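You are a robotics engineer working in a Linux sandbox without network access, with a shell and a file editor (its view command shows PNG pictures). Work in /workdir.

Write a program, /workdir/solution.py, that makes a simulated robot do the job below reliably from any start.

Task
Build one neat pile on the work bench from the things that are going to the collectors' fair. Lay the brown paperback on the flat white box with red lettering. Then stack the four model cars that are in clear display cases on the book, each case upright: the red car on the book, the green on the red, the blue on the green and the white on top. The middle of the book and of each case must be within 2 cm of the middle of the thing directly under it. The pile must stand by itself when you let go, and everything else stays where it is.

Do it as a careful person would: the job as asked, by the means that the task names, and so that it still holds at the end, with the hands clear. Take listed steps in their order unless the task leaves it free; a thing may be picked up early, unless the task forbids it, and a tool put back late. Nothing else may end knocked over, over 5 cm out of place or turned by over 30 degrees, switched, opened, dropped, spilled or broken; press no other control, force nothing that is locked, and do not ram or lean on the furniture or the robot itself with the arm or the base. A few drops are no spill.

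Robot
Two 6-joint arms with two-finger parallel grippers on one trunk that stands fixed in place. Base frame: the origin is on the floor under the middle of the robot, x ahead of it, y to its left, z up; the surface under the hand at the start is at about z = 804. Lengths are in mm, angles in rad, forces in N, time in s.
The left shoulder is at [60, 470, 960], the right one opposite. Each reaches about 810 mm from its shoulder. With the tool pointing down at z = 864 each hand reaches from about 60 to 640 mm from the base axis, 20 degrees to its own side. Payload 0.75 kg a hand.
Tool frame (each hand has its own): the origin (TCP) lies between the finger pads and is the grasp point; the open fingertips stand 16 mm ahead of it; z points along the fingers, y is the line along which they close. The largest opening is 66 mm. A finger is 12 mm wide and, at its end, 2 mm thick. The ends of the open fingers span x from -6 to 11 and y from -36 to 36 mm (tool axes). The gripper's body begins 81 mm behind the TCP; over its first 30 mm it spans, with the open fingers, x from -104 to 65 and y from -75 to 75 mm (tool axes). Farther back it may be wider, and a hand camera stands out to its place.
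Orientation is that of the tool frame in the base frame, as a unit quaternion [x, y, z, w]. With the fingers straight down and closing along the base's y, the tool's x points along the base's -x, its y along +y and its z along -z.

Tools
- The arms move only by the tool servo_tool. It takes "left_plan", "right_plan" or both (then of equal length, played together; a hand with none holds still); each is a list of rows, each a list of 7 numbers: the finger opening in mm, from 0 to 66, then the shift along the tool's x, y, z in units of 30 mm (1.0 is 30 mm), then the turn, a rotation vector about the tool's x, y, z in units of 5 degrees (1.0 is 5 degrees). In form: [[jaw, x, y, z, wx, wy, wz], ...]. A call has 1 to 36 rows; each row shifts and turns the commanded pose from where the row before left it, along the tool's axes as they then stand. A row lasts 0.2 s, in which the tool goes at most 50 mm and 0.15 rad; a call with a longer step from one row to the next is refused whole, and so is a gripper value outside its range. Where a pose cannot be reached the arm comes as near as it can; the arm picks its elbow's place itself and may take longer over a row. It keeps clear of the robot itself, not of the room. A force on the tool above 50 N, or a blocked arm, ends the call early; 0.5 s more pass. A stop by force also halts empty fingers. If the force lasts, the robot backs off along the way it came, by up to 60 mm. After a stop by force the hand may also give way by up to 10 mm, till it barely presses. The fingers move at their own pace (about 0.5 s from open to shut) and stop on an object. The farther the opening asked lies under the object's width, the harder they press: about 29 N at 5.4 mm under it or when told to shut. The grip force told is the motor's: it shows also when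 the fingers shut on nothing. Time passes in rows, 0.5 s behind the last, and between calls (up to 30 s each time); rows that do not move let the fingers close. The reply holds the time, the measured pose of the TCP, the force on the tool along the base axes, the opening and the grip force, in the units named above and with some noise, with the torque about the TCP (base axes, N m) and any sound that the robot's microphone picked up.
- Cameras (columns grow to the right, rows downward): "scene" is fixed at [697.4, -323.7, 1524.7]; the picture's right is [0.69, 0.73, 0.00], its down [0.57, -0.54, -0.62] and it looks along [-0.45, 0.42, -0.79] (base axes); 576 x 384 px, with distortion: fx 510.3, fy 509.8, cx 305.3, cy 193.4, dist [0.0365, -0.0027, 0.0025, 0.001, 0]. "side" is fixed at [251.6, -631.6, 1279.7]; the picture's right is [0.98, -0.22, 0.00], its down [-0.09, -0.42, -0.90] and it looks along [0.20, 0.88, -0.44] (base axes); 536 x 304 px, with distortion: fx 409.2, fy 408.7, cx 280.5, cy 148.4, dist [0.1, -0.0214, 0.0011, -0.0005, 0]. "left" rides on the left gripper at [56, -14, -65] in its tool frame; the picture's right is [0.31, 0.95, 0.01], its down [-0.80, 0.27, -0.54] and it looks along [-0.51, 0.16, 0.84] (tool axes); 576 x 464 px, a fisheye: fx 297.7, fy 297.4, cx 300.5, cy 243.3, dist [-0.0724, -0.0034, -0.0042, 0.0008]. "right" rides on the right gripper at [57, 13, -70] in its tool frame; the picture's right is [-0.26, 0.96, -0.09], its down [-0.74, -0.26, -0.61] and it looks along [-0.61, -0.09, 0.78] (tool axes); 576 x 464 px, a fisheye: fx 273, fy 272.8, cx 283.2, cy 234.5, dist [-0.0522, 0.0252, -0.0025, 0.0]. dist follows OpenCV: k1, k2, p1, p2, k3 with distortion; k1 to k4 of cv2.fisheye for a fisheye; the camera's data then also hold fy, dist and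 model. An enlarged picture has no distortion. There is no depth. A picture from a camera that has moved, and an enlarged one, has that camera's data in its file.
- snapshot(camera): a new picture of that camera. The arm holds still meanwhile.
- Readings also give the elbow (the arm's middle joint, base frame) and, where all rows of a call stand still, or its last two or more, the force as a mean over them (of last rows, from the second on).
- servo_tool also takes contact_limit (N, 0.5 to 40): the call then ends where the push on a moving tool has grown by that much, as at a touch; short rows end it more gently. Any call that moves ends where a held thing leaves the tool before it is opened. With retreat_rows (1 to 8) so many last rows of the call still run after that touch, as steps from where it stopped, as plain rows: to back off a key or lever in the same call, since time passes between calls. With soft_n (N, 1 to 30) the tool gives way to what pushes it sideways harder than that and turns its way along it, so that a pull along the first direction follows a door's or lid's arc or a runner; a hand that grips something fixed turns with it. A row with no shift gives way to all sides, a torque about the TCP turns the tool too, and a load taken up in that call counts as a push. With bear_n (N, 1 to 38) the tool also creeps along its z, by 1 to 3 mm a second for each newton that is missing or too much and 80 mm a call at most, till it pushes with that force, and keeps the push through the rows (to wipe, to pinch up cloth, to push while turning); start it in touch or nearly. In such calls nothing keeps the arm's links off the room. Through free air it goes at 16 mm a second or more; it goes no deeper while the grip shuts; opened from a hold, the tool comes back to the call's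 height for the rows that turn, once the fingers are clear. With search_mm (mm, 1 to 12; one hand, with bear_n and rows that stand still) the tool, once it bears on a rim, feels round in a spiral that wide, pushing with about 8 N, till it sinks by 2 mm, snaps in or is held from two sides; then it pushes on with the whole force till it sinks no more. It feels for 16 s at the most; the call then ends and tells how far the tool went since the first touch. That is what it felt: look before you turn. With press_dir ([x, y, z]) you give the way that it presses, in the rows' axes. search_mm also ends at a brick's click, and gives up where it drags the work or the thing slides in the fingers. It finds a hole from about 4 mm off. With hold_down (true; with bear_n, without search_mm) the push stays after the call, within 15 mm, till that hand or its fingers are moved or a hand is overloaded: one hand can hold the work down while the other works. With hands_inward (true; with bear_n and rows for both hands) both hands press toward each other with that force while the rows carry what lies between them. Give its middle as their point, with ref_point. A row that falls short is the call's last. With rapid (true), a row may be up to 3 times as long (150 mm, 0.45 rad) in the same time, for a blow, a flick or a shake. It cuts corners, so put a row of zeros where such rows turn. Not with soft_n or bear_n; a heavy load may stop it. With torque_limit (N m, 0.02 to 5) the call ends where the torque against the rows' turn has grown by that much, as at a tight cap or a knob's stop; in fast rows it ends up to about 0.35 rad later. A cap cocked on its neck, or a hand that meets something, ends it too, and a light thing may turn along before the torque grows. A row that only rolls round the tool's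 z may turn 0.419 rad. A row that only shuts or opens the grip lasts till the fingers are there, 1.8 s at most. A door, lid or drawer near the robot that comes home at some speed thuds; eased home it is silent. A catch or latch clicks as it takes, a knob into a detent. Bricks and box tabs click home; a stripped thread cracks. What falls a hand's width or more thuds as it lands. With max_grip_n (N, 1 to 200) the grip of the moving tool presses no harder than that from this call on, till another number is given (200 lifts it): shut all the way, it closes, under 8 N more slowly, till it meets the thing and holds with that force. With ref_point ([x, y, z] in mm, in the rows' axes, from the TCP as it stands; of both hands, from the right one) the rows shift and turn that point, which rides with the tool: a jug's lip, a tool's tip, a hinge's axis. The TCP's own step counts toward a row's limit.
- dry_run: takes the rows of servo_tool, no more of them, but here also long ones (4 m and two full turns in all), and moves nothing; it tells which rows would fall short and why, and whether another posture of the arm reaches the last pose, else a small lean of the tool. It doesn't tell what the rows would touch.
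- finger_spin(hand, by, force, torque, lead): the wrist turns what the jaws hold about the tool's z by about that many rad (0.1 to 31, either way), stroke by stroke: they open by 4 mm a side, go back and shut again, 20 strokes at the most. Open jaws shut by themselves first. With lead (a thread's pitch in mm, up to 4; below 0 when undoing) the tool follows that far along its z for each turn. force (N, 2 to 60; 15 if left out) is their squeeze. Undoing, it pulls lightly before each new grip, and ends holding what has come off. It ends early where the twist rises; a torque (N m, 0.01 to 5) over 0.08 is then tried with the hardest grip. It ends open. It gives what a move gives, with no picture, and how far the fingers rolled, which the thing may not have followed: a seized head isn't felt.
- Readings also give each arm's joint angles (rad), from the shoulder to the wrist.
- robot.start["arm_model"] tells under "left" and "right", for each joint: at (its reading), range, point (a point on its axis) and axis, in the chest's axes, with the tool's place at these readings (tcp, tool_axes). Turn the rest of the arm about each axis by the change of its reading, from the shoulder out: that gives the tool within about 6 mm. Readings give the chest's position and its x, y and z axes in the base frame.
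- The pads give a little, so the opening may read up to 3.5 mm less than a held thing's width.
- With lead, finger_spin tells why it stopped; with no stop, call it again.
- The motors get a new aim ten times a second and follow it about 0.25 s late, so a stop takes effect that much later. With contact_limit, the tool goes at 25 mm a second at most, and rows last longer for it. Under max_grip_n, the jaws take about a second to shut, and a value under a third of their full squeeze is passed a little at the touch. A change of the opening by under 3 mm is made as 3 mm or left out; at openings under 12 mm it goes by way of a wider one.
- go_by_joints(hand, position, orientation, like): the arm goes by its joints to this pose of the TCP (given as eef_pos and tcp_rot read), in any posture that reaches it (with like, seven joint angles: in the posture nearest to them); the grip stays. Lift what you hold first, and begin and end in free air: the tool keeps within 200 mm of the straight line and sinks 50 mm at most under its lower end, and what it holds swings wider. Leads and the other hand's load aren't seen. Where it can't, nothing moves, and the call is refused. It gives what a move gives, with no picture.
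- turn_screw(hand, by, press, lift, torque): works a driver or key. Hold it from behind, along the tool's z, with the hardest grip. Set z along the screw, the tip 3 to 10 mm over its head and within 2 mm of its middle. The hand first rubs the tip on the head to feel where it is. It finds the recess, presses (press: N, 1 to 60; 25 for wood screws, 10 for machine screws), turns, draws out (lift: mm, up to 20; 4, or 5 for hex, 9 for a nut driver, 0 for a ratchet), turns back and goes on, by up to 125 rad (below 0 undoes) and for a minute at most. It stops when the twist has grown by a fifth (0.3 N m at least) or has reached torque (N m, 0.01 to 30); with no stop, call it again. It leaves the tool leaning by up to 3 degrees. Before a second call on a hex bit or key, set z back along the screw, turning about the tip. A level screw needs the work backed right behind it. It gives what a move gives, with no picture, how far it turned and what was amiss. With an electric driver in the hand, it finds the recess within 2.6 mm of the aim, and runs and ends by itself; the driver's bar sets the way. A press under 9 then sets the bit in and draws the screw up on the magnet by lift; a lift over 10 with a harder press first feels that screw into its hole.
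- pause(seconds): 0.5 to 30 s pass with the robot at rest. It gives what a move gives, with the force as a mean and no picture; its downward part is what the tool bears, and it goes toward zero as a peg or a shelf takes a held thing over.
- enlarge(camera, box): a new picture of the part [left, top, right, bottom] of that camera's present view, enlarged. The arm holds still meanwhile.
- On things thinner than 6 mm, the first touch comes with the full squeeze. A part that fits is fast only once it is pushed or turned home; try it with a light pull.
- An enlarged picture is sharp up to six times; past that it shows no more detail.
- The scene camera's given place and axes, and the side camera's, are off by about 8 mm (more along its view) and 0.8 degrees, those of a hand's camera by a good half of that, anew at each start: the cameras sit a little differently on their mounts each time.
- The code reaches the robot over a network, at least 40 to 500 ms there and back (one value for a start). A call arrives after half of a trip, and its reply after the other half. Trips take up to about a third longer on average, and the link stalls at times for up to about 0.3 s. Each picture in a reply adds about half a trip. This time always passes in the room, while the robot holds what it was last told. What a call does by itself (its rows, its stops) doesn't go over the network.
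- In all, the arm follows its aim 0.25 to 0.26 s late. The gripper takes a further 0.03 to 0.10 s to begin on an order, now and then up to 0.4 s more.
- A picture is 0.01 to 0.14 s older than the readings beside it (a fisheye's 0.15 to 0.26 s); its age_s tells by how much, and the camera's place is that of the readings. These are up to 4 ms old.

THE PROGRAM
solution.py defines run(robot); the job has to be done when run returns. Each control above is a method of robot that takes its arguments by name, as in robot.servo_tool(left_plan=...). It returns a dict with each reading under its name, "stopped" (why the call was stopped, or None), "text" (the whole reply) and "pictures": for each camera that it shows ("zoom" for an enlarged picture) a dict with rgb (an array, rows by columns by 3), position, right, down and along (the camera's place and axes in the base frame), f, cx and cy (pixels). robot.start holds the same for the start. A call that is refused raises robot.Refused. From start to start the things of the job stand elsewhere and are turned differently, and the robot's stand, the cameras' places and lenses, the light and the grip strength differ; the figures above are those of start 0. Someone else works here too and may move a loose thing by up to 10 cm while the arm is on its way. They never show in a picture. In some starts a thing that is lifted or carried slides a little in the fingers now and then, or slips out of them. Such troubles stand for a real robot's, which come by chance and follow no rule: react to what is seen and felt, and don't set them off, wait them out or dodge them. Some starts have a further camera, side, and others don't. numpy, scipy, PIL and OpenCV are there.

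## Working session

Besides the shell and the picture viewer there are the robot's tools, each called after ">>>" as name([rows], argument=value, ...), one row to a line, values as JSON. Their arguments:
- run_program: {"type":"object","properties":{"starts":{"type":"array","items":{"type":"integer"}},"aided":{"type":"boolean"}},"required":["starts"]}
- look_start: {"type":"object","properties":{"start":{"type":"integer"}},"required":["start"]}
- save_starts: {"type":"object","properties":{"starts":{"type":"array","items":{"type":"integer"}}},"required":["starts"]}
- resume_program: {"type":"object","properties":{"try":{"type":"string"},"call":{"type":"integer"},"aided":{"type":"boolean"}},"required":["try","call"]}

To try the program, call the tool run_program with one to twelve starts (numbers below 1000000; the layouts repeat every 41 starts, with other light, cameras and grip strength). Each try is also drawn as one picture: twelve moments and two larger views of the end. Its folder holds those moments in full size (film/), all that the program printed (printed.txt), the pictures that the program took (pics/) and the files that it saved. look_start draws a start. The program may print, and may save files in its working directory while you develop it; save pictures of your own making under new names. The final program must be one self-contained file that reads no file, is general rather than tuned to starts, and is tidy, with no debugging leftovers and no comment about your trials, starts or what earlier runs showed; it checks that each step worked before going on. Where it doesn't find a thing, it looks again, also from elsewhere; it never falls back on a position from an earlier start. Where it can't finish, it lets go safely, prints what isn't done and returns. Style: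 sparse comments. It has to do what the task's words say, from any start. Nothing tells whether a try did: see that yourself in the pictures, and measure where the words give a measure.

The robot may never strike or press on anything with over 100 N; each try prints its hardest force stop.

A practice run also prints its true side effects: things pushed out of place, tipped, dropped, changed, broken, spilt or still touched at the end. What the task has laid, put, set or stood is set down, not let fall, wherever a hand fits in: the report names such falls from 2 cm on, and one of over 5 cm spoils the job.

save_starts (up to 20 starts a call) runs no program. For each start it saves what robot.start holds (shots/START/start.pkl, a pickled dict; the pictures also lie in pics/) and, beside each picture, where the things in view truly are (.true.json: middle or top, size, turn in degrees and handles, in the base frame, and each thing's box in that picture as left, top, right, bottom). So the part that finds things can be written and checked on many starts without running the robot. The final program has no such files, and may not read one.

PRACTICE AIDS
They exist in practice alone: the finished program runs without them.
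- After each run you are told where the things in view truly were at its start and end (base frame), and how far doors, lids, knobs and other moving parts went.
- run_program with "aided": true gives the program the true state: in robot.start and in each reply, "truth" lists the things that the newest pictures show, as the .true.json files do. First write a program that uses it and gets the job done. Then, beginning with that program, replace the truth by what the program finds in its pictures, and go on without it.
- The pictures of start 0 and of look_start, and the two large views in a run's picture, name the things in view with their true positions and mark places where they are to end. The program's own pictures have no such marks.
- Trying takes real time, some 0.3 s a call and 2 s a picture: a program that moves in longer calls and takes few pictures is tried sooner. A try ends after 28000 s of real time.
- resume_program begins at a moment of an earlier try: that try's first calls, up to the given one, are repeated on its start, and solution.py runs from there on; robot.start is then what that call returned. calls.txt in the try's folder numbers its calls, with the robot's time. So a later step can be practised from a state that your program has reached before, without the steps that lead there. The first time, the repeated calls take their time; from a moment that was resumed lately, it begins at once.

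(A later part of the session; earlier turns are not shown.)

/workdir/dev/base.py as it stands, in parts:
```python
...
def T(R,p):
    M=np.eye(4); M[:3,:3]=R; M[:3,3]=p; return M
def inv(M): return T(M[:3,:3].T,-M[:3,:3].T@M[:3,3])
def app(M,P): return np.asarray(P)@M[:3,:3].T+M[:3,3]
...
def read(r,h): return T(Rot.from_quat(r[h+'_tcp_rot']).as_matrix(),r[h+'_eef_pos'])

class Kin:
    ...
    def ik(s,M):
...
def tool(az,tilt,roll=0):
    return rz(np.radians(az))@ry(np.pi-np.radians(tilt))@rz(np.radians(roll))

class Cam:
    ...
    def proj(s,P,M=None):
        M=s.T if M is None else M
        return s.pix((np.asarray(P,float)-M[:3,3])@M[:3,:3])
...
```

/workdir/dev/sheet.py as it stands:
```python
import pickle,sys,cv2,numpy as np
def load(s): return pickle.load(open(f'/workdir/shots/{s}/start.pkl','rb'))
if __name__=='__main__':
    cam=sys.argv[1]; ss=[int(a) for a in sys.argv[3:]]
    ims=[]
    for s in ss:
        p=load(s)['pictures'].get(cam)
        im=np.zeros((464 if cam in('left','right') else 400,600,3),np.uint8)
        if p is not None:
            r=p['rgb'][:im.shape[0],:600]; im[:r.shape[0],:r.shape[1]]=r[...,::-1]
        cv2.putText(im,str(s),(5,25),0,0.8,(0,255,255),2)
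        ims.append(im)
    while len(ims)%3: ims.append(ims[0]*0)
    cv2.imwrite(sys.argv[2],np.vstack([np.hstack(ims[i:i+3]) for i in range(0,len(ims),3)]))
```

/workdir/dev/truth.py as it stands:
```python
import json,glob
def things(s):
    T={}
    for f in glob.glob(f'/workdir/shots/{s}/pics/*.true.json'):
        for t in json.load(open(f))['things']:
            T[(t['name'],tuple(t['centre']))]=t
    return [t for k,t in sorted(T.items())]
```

View /workdir/view/a.png

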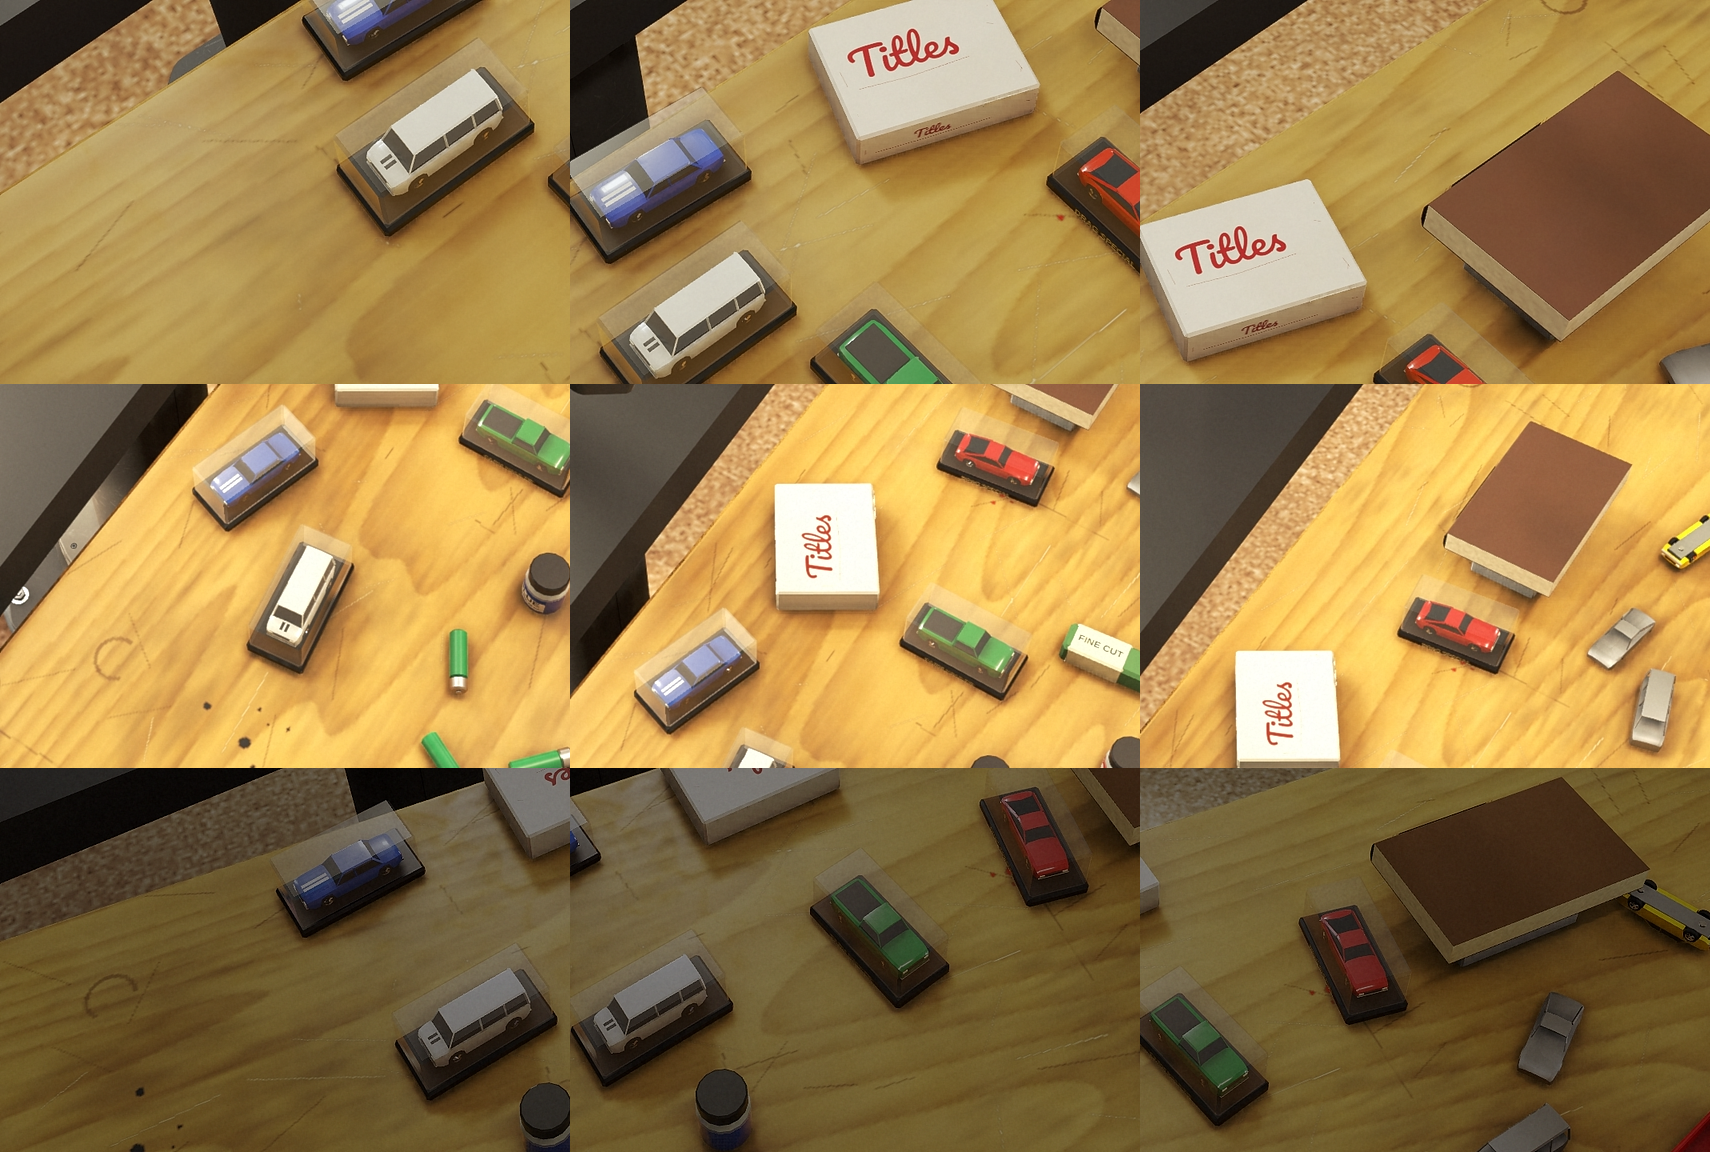

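```bash
cd /workdir; python3 - <<'E'
import sys; sys.path.insert(0,'dev')
from base import *
from sheet import load
from truth import things
import os
np.set_printoptions(precision=2,suppress=True,linewidth=200)
def col(c,P):
    uv=c.proj(P).round().astype(int); H,W=c.rgb.shape[:2]
    k=(uv[:,0]>=0)&(uv[:,0]<W)&(uv[:,1]>=0)&(uv[:,1]<H)
    return c.rgb[uv[k,1],uv[k,0]].astype(float)
def feat(rgb):
    L=np.log(rgb+10); return np.stack([L.mean(-1),L[...,0]-L[...,1],L[...,1]-L[...,2]],-1)
rng=np.random.default_rng(0)
for s in sorted(map(int,os.listdir('shots')))[:41:2]:
    d=load(s); Ts=things(s); c=Cam(d['pictures']['scene'])
    box=[t for t in Ts if t['name']=='document box'][0]; z=box['foot_top_z'][0]; bk=[t for t in Ts if t['name']=='paperback'][0]
    w=col(c,np.c_[rng.uniform(330,650,3000),rng.uniform(-400,400,3000),np.full(3000,z)]); wf=np.median(feat(w),0)
    mad=1.48*np.median(abs(feat(w)-wf),0)
    b=np.median(feat(col(c,np.array(box['centre'])+np.c_[rng.uniform(-30,30,(200,2)),np.full(200,15)])),0)
    k=np.median(feat(col(c,np.array(bk['centre'])+np.c_[rng.uniform(-30,30,(200,2)),np.full(200,11)])),0)
    print(s,np.median(w,0),wf,mad,'box',b-wf,'book',k-wf)
E
```

```text
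0 [185. 154.  82.] [4.96 0.17 0.55] [0.17 0.06 0.16] box [ 0.46 -0.14 -0.49] book [-0.38  0.25 -0.19]
2 [208. 170.  98.] [5.09 0.17 0.49] [0.16 0.07 0.1 ] box [ 0.39 -0.17 -0.46] book [-0.32  0.13 -0.04]
4 [218. 197. 107.] [5.18 0.09 0.57] [0.11 0.06 0.14] box [ 0.3  -0.14 -0.45] book [-0.41  0.12 -0.19]
6 [184. 146.  81.] [4.94 0.22 0.51] [0.13 0.05 0.11] box [ 0.43 -0.15 -0.48] book [-0.26  0.12 -0.15]
8 [182. 140.  71.] [4.88 0.24 0.58] [0.16 0.06 0.15] box [ 0.44 -0.17 -0.54] book [-0.34  0.22 -0.32]
10 [195. 148.  75.] [4.94 0.26 0.6 ] [0.13 0.05 0.13] box [ 0.53 -0.17 -0.56] book [-0.18  0.16 -0.27]
12 [177. 147.  92.] [4.97 0.17 0.39] [0.19 0.07 0.14] box [ 0.38 -0.15 -0.36] book [-0.38  0.19 -0.18]
14 [209. 188. 122.] [5.19 0.09 0.37] [0.16 0.06 0.16] box [ 0.34 -0.12 -0.35] book [-0.39  0.19  0.04]
16 [199. 160. 106.] [5.08 0.2  0.38] [0.11 0.04 0.07] box [ 0.27 -0.15 -0.38] book [-0.13  0.01 -0.26]
18 [178. 162.  91.] [5.   0.08 0.52] [0.12 0.04 0.08] box [ 0.34 -0.11 -0.45] book [-0.45  0.23 -0.17]
20 [152. 123.  75.] [4.81 0.19 0.43] [0.16 0.05 0.08] box [ 0.58 -0.17 -0.45] book [-0.38  0.17 -0.12]
22 [204. 161.  79.] [5.   0.22 0.63] [0.16 0.06 0.17] box [ 0.4  -0.16 -0.62] book [-0.33  0.19 -0.18]
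24 [180. 168. 112.] [5.08 0.05 0.36] [0.13 0.04 0.11] box [ 0.28 -0.11 -0.35] book [-0.39  0.22 -0.02]
26 [181. 132.  69.] [4.86 0.3  0.57] [0.14 0.06 0.08] box [ 0.46 -0.18 -0.53] book [-0.48  0.12 -0.22]
28 [187. 160. 112.] [5.07 0.14 0.32] [0.18 0.06 0.07] box [ 0.42 -0.17 -0.32] book [-0.46  0.17 -0.05]
30 [229. 176. 118.] [5.18 0.25 0.33] [0.19 0.07 0.1 ] box [ 0.34 -0.19 -0.29] book [-0.21  0.2  -0.03]
32 [221. 188. 103.] [5.14 0.15 0.54] [0.13 0.05 0.13] box [ 0.28 -0.08 -0.47] book [-0.2   0.1  -0.23]
34 [228. 183. 111.] [5.18 0.21 0.45] [0.11 0.04 0.07] box [ 0.3  -0.15 -0.43] book [-0.48  0.22 -0.19]
36 [228. 179.  97.] [5.13 0.23 0.55] [0.14 0.05 0.09] box [ 0.42 -0.23 -0.47] book [-0.26  0.16 -0.15]
38 [186. 152.  66.] [4.89 0.19 0.72] [0.16 0.06 0.15] box [ 0.48 -0.17 -0.61] book [-0.27  0.15 -0.39]
40 [203. 164.  96.] [5.06 0.2  0.49] [0.12 0.05 0.1 ] box [ 0.31 -0.17 -0.5 ] book [ 0.03 -0.02 -0.01]
```

```bash
cd /workdir; python3 - <<'E'
import sys; sys.path.insert(0,'dev')
from base import *
import pickle
ims=[]
for s in (0,23,33):
    log=pickle.load(open(f'runs/005_start{s}/log.pkl','rb'))
    ims.append(np.hstack([cv2.resize(log['views'][i][3]['pictures'][log['views'][i][0]]['rgb'][...,::-1],(432,348),interpolation=cv2.INTER_AREA) for i in (5,15,22,29)]))
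cv2.imwrite('view/a.png',np.vstack(ims))
E
```

```text
(no output)
```

View /workdir/view/a.png

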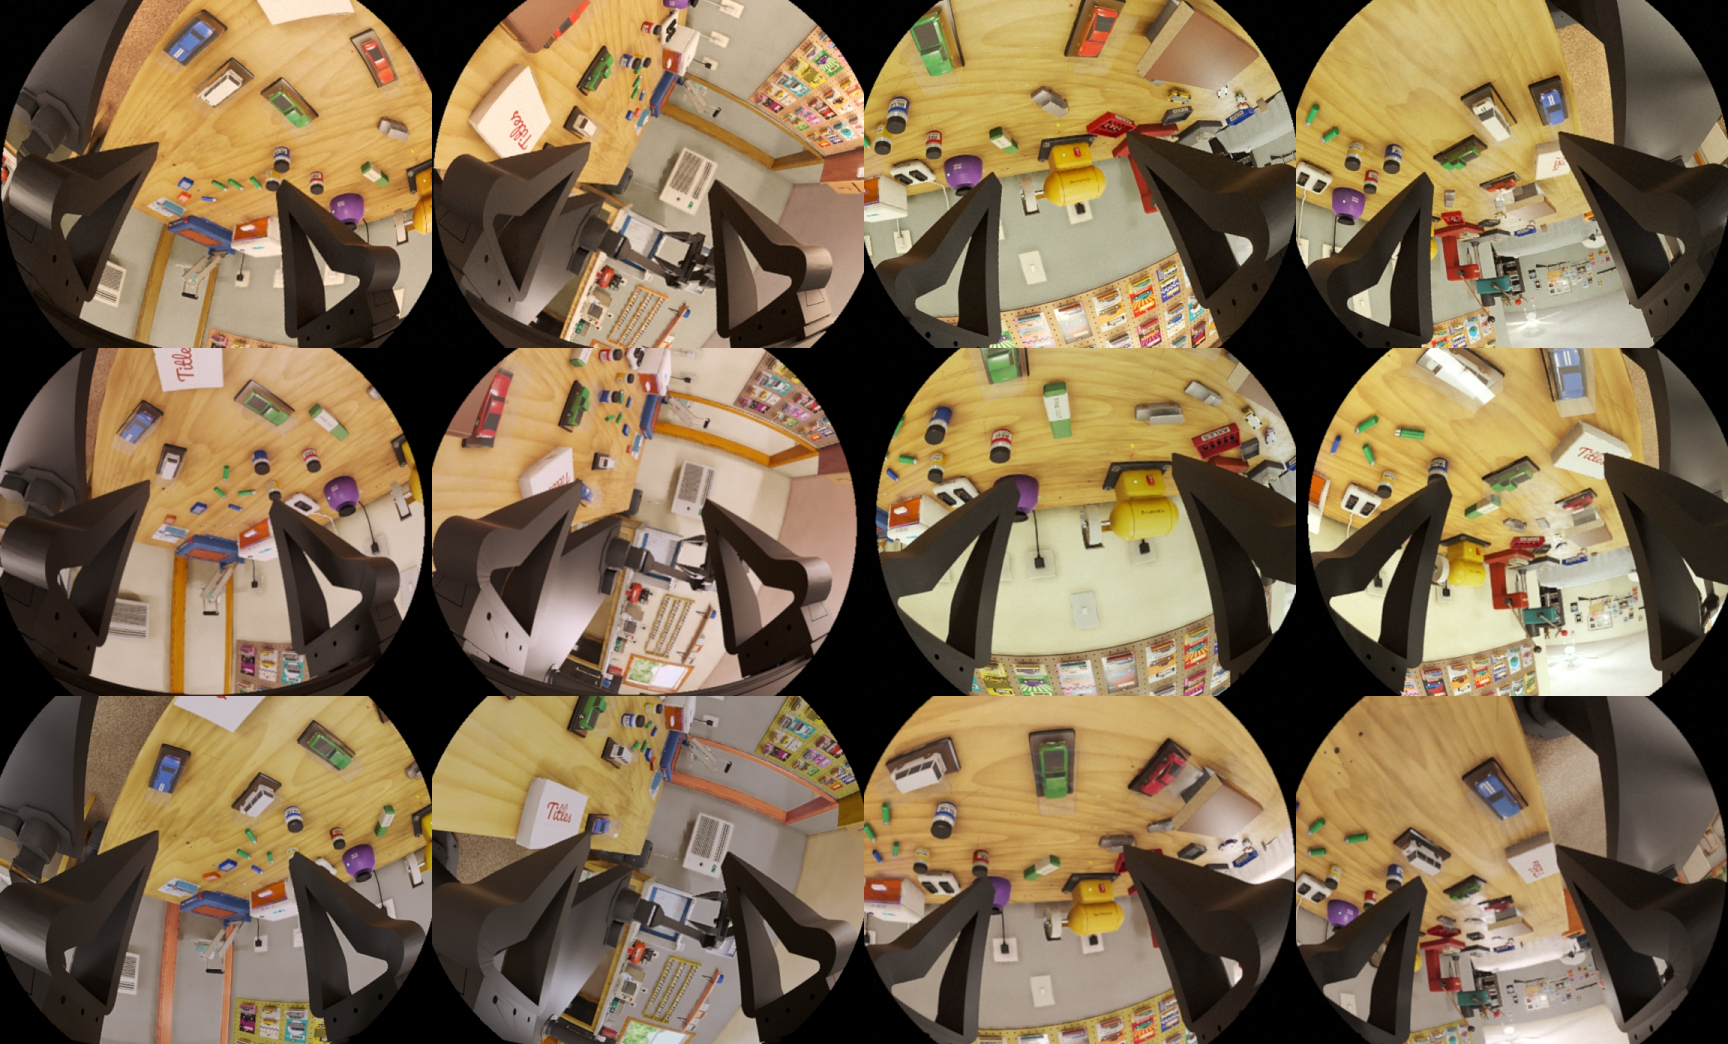

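```bash
cd /workdir; cat > solution.py <<'E'
import sys; sys.path.insert(0,'/workdir/dev')
from base import *
import pickle
def run(robot):
    st=robot.start; K={h:Kin(st,h) for h in('left','right')}
    log=dict(start=st,v=[],f=[])
    def go(h,M):
        qs=K[h].ik(M)
        if not qs: print('noik'); return None
        q=min(qs,key=lambda q:abs(q[4]))
        try: return robot.go_by_joints(hand=h,position=M[:3,3].tolist(),orientation=Rot.from_matrix(M[:3,:3]).as_quat().tolist(),like=q.tolist())
        except robot.Refused as e: print('refused',e)
    go('left',T(tool(-60,0),[200,280,1100]))
    c=Cam(st['pictures']['scene'])
    p=np.array([430,-100,1000.])
    def shot(r):
        M=read(r,'right'); u,v=c.proj(M[:3,3]-70*M[:3,2])
        H,W=c.rgb.shape[:2]; u=np.clip(u,125,W-125); v=np.clip(v,125,H-125)
        log['v'].append((r,robot.enlarge(camera='scene',box=[int(u-125),int(v-125),int(u+125),int(v+125)])))
    d=p+[-30,-30,50]-c.T[:3,3]; d/=np.linalg.norm(d)
    z=np.cross(d,[0,0,1.]); z/=np.linalg.norm(z)
    for x in(d,-d,np.cross(d,z)):
        R=np.c_[x,np.cross(z,x),z]
        r=go('right',T(R,p+[0,0,50]))
        if r is None: continue
        shot(r)
        if x is d:
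            r=robot.servo_tool(right_plan=[[20,0,0,0,0,0,0]]*3); shot(r)
            r=robot.servo_tool(right_plan=[[66,0,0,0,0,0,0]]*3)
    r=go('right',T(tool(90,0),[380,-330,950]))
    for j in(66,50,30,12,0):
        r=robot.servo_tool(right_plan=[[j,0,0,0,0,0,0]]*3); print(j,r['right_gripper_width'],r['right_finger_force'])
        log['f'].append((r,robot.snapshot(camera='right'),robot.enlarge(camera='right',box=[140,140,440,380])))
    pickle.dump(log,open('log.pkl','wb'))
E
python3 - <<'E'
import sys,os; sys.path.insert(0,'dev')
from base import *; from sheet import load
np.set_printoptions(precision=2,suppress=True,linewidth=200)
for h in('left','right'):
    A=[]
    for s in map(int,os.listdir('shots')):
        d=load(s); c=Cam(d['pictures'][h]); M=inv(read(d,h))@c.T
        A.append([*M[:3,3],*M[:3,2],*M[:3,0],c.f[0],*c.rgb.shape[:2]])
    A=np.array(A); print(h,A.mean(0),'\n',A.std(0),'\n',A.min(0),'\n',A.max(0))
E
```

```text
left [ 50.86 -15.02 -67.19  -0.58   0.14   0.8    0.25   0.97   0.   279.31 464.   576.  ] 
 [3.46 3.61 2.12 0.04 0.04 0.03 0.05 0.01 0.04 8.46 0.   0.  ] 
 [ 44.46 -21.57 -70.58  -0.64   0.08   0.75   0.14   0.93  -0.09 261.3  464.   576.  ] 
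 [ 58.21  -7.6  -62.21  -0.5    0.23   0.85   0.36   0.99   0.08 297.7  464.   576.  ]
right [ 52.15  12.91 -67.76  -0.57  -0.15   0.8   -0.24   0.97   0.01 279.93 464.   576.  ] 
 [3.01 3.53 2.05 0.04 0.04 0.03 0.05 0.01 0.05 8.82 0.   0.  ] 
 [ 45.27   5.45 -70.78  -0.64  -0.22   0.75  -0.34   0.94  -0.09 256.8  464.   576.  ] 
 [ 58.01  19.36 -64.32  -0.5   -0.08   0.85  -0.15   0.99   0.1  304.3  464.   576.  ]
```

>>> run_program(starts=[0])

```text
start 0: the program ran to its end; ended at 31 s after 26 calls; force stops 0; side effects: none; picture: runs/006_start0/film.png
truly, at the start (base frame, mm): paperback middle [480.0, 252.0, 867.0], turned -93.0 degrees; document box middle [353.0, 88.0, 819.0], turned 67.0 degrees; cased model car middle [509.0, 111.0, 827.0], turned -4.0 degrees; cased model car middle [499.0, -71.0, 827.0], turned -1.0 degrees; cased model car middle [304.0, -85.0, 827.0], turned -97.0 degrees; cased model car middle [392.0, -126.0, 827.0], turned -94.0 degrees; parts box middle [480.0, 251.0, 830.0], turned -93.0 degrees; paint jar cap middle [585.0, -170.0, 844.0], turned -108.0 degrees; paint jar middle [585.0, -170.0, 821.0], turned -108.0 degrees; paint jar cap middle [630.0, -235.0, 844.0], turned -63.0 degrees; paint jar middle [630.0, -235.0, 821.0], turned -63.0 degrees; dull fastback body shell middle [597.0, 255.0, 812.0], turned -118.0 degrees; dull van body shell middle [658.0, 73.0, 817.0], turned -137.0 degrees; paint jar cap middle [702.0, -158.0, 844.0], turned -101.0 degrees; flat rechargeable battery middle [632.0, -297.0, 811.0], turned -18.0 degrees; paint jar middle [702.0, -158.0, 821.0], turned -101.0 degrees
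truly, at the end (base frame, mm): paperback middle [480.0, 252.0, 867.0], turned -93.0 degrees; document box middle [353.0, 88.0, 819.0], turned 67.0 degrees; cased model car middle [509.0, 111.0, 827.0], turned -4.0 degrees; cased model car middle [499.0, -71.0, 827.0], turned -1.0 degrees; cased model car middle [304.0, -85.0, 827.0], turned -97.0 degrees; cased model car middle [392.0, -126.0, 827.0], turned -94.0 degrees; resin window mould middle [513.0, -469.0, 811.0], turned -83.0 degrees; flat rechargeable battery middle [580.0, -389.0, 811.0], turned 0.0 degrees; flat rechargeable battery middle [605.0, -347.0, 811.0], turned -2.0 degrees; paint jar cap middle [585.0, -170.0, 844.0], turned -108.0 degrees; paint jar cap middle [630.0, -235.0, 844.0], turned -63.0 degrees; flat rechargeable battery middle [632.0, -297.0, 811.0], turned -18.0 degrees; paint jar middle [585.0, -170.0, 821.0], turned -108.0 degrees; paint jar middle [630.0, -235.0, 821.0], turned -63.0 degrees; paint jar cap middle [702.0, -158.0, 844.0], turned -101.0 degrees; paint jar middle [702.0, -158.0, 821.0], turned -101.0 degrees
66 66.0 0.1
50 49.9 0.1
30 30.0 0.1
12 12.0 0.1
0 0.0 22.5
```

```bash
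cd /workdir; python3 - <<'E'
import sys; sys.path.insert(0,'dev')
from base import *
import pickle
log=pickle.load(open('runs/006_start0/log.pkl','rb'))
ims=[]
for r,p in log['v']:
    c=Cam(p['pictures']['zoom']); M=read(r,'right'); im=cv2.resize(np.clip((c.rgb[...,::-1]/255.)**0.6*255,0,255).astype(np.uint8),None,fx=1.4,fy=1.4)
    ax=np.argmax(abs(M[:3,:3].T@(M[:3,3]-c.T[:3,3])))
    o=1-ax
    for a in(-75,-50,-25,0,25,50,75):
        P=np.zeros((2,3)); P[:,o]=a; P[:,2]=[16,-200]; u=(c.proj(app(M,P))*1.4).astype(int); cv2.line(im,tuple(u[0]),tuple(u[1]),(0,255,255) if a>0 else(255,255,0),1)
    for z in(16,0,-25,-50,-81,-111,-150,-200):
        P=np.zeros((2,3)); P[:,o]=[-75,75]; P[:,2]=z; u=(c.proj(app(M,P))*1.4).astype(int); cv2.line(im,tuple(u[0]),tuple(u[1]),(0,255,0),1)
    ims.append(im); print(im.shape,ax)
while len(ims)<4: ims.append(ims[0]*0)
cv2.imwrite('view/a.png',np.vstack([np.hstack(ims[:2]),np.hstack(ims[2:4])]))
g=lambda i:np.clip((i[...,::-1]/255.)**0.6*255,0,255).astype(np.uint8)
f=log['f']
a=np.hstack([g(f[i][1]['pictures']['right']['rgb']) for i in(0,2,4)]); b=np.hstack([g(f[i][2]['pictures']['zoom']['rgb']) for i in(0,2,4)])
cv2.imwrite('view/b.png',np.vstack([a,b]))
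E
```

```text
(538, 806, 3) 0
(538, 806, 3) 0
(538, 806, 3) 0
(538, 806, 3) 1
```

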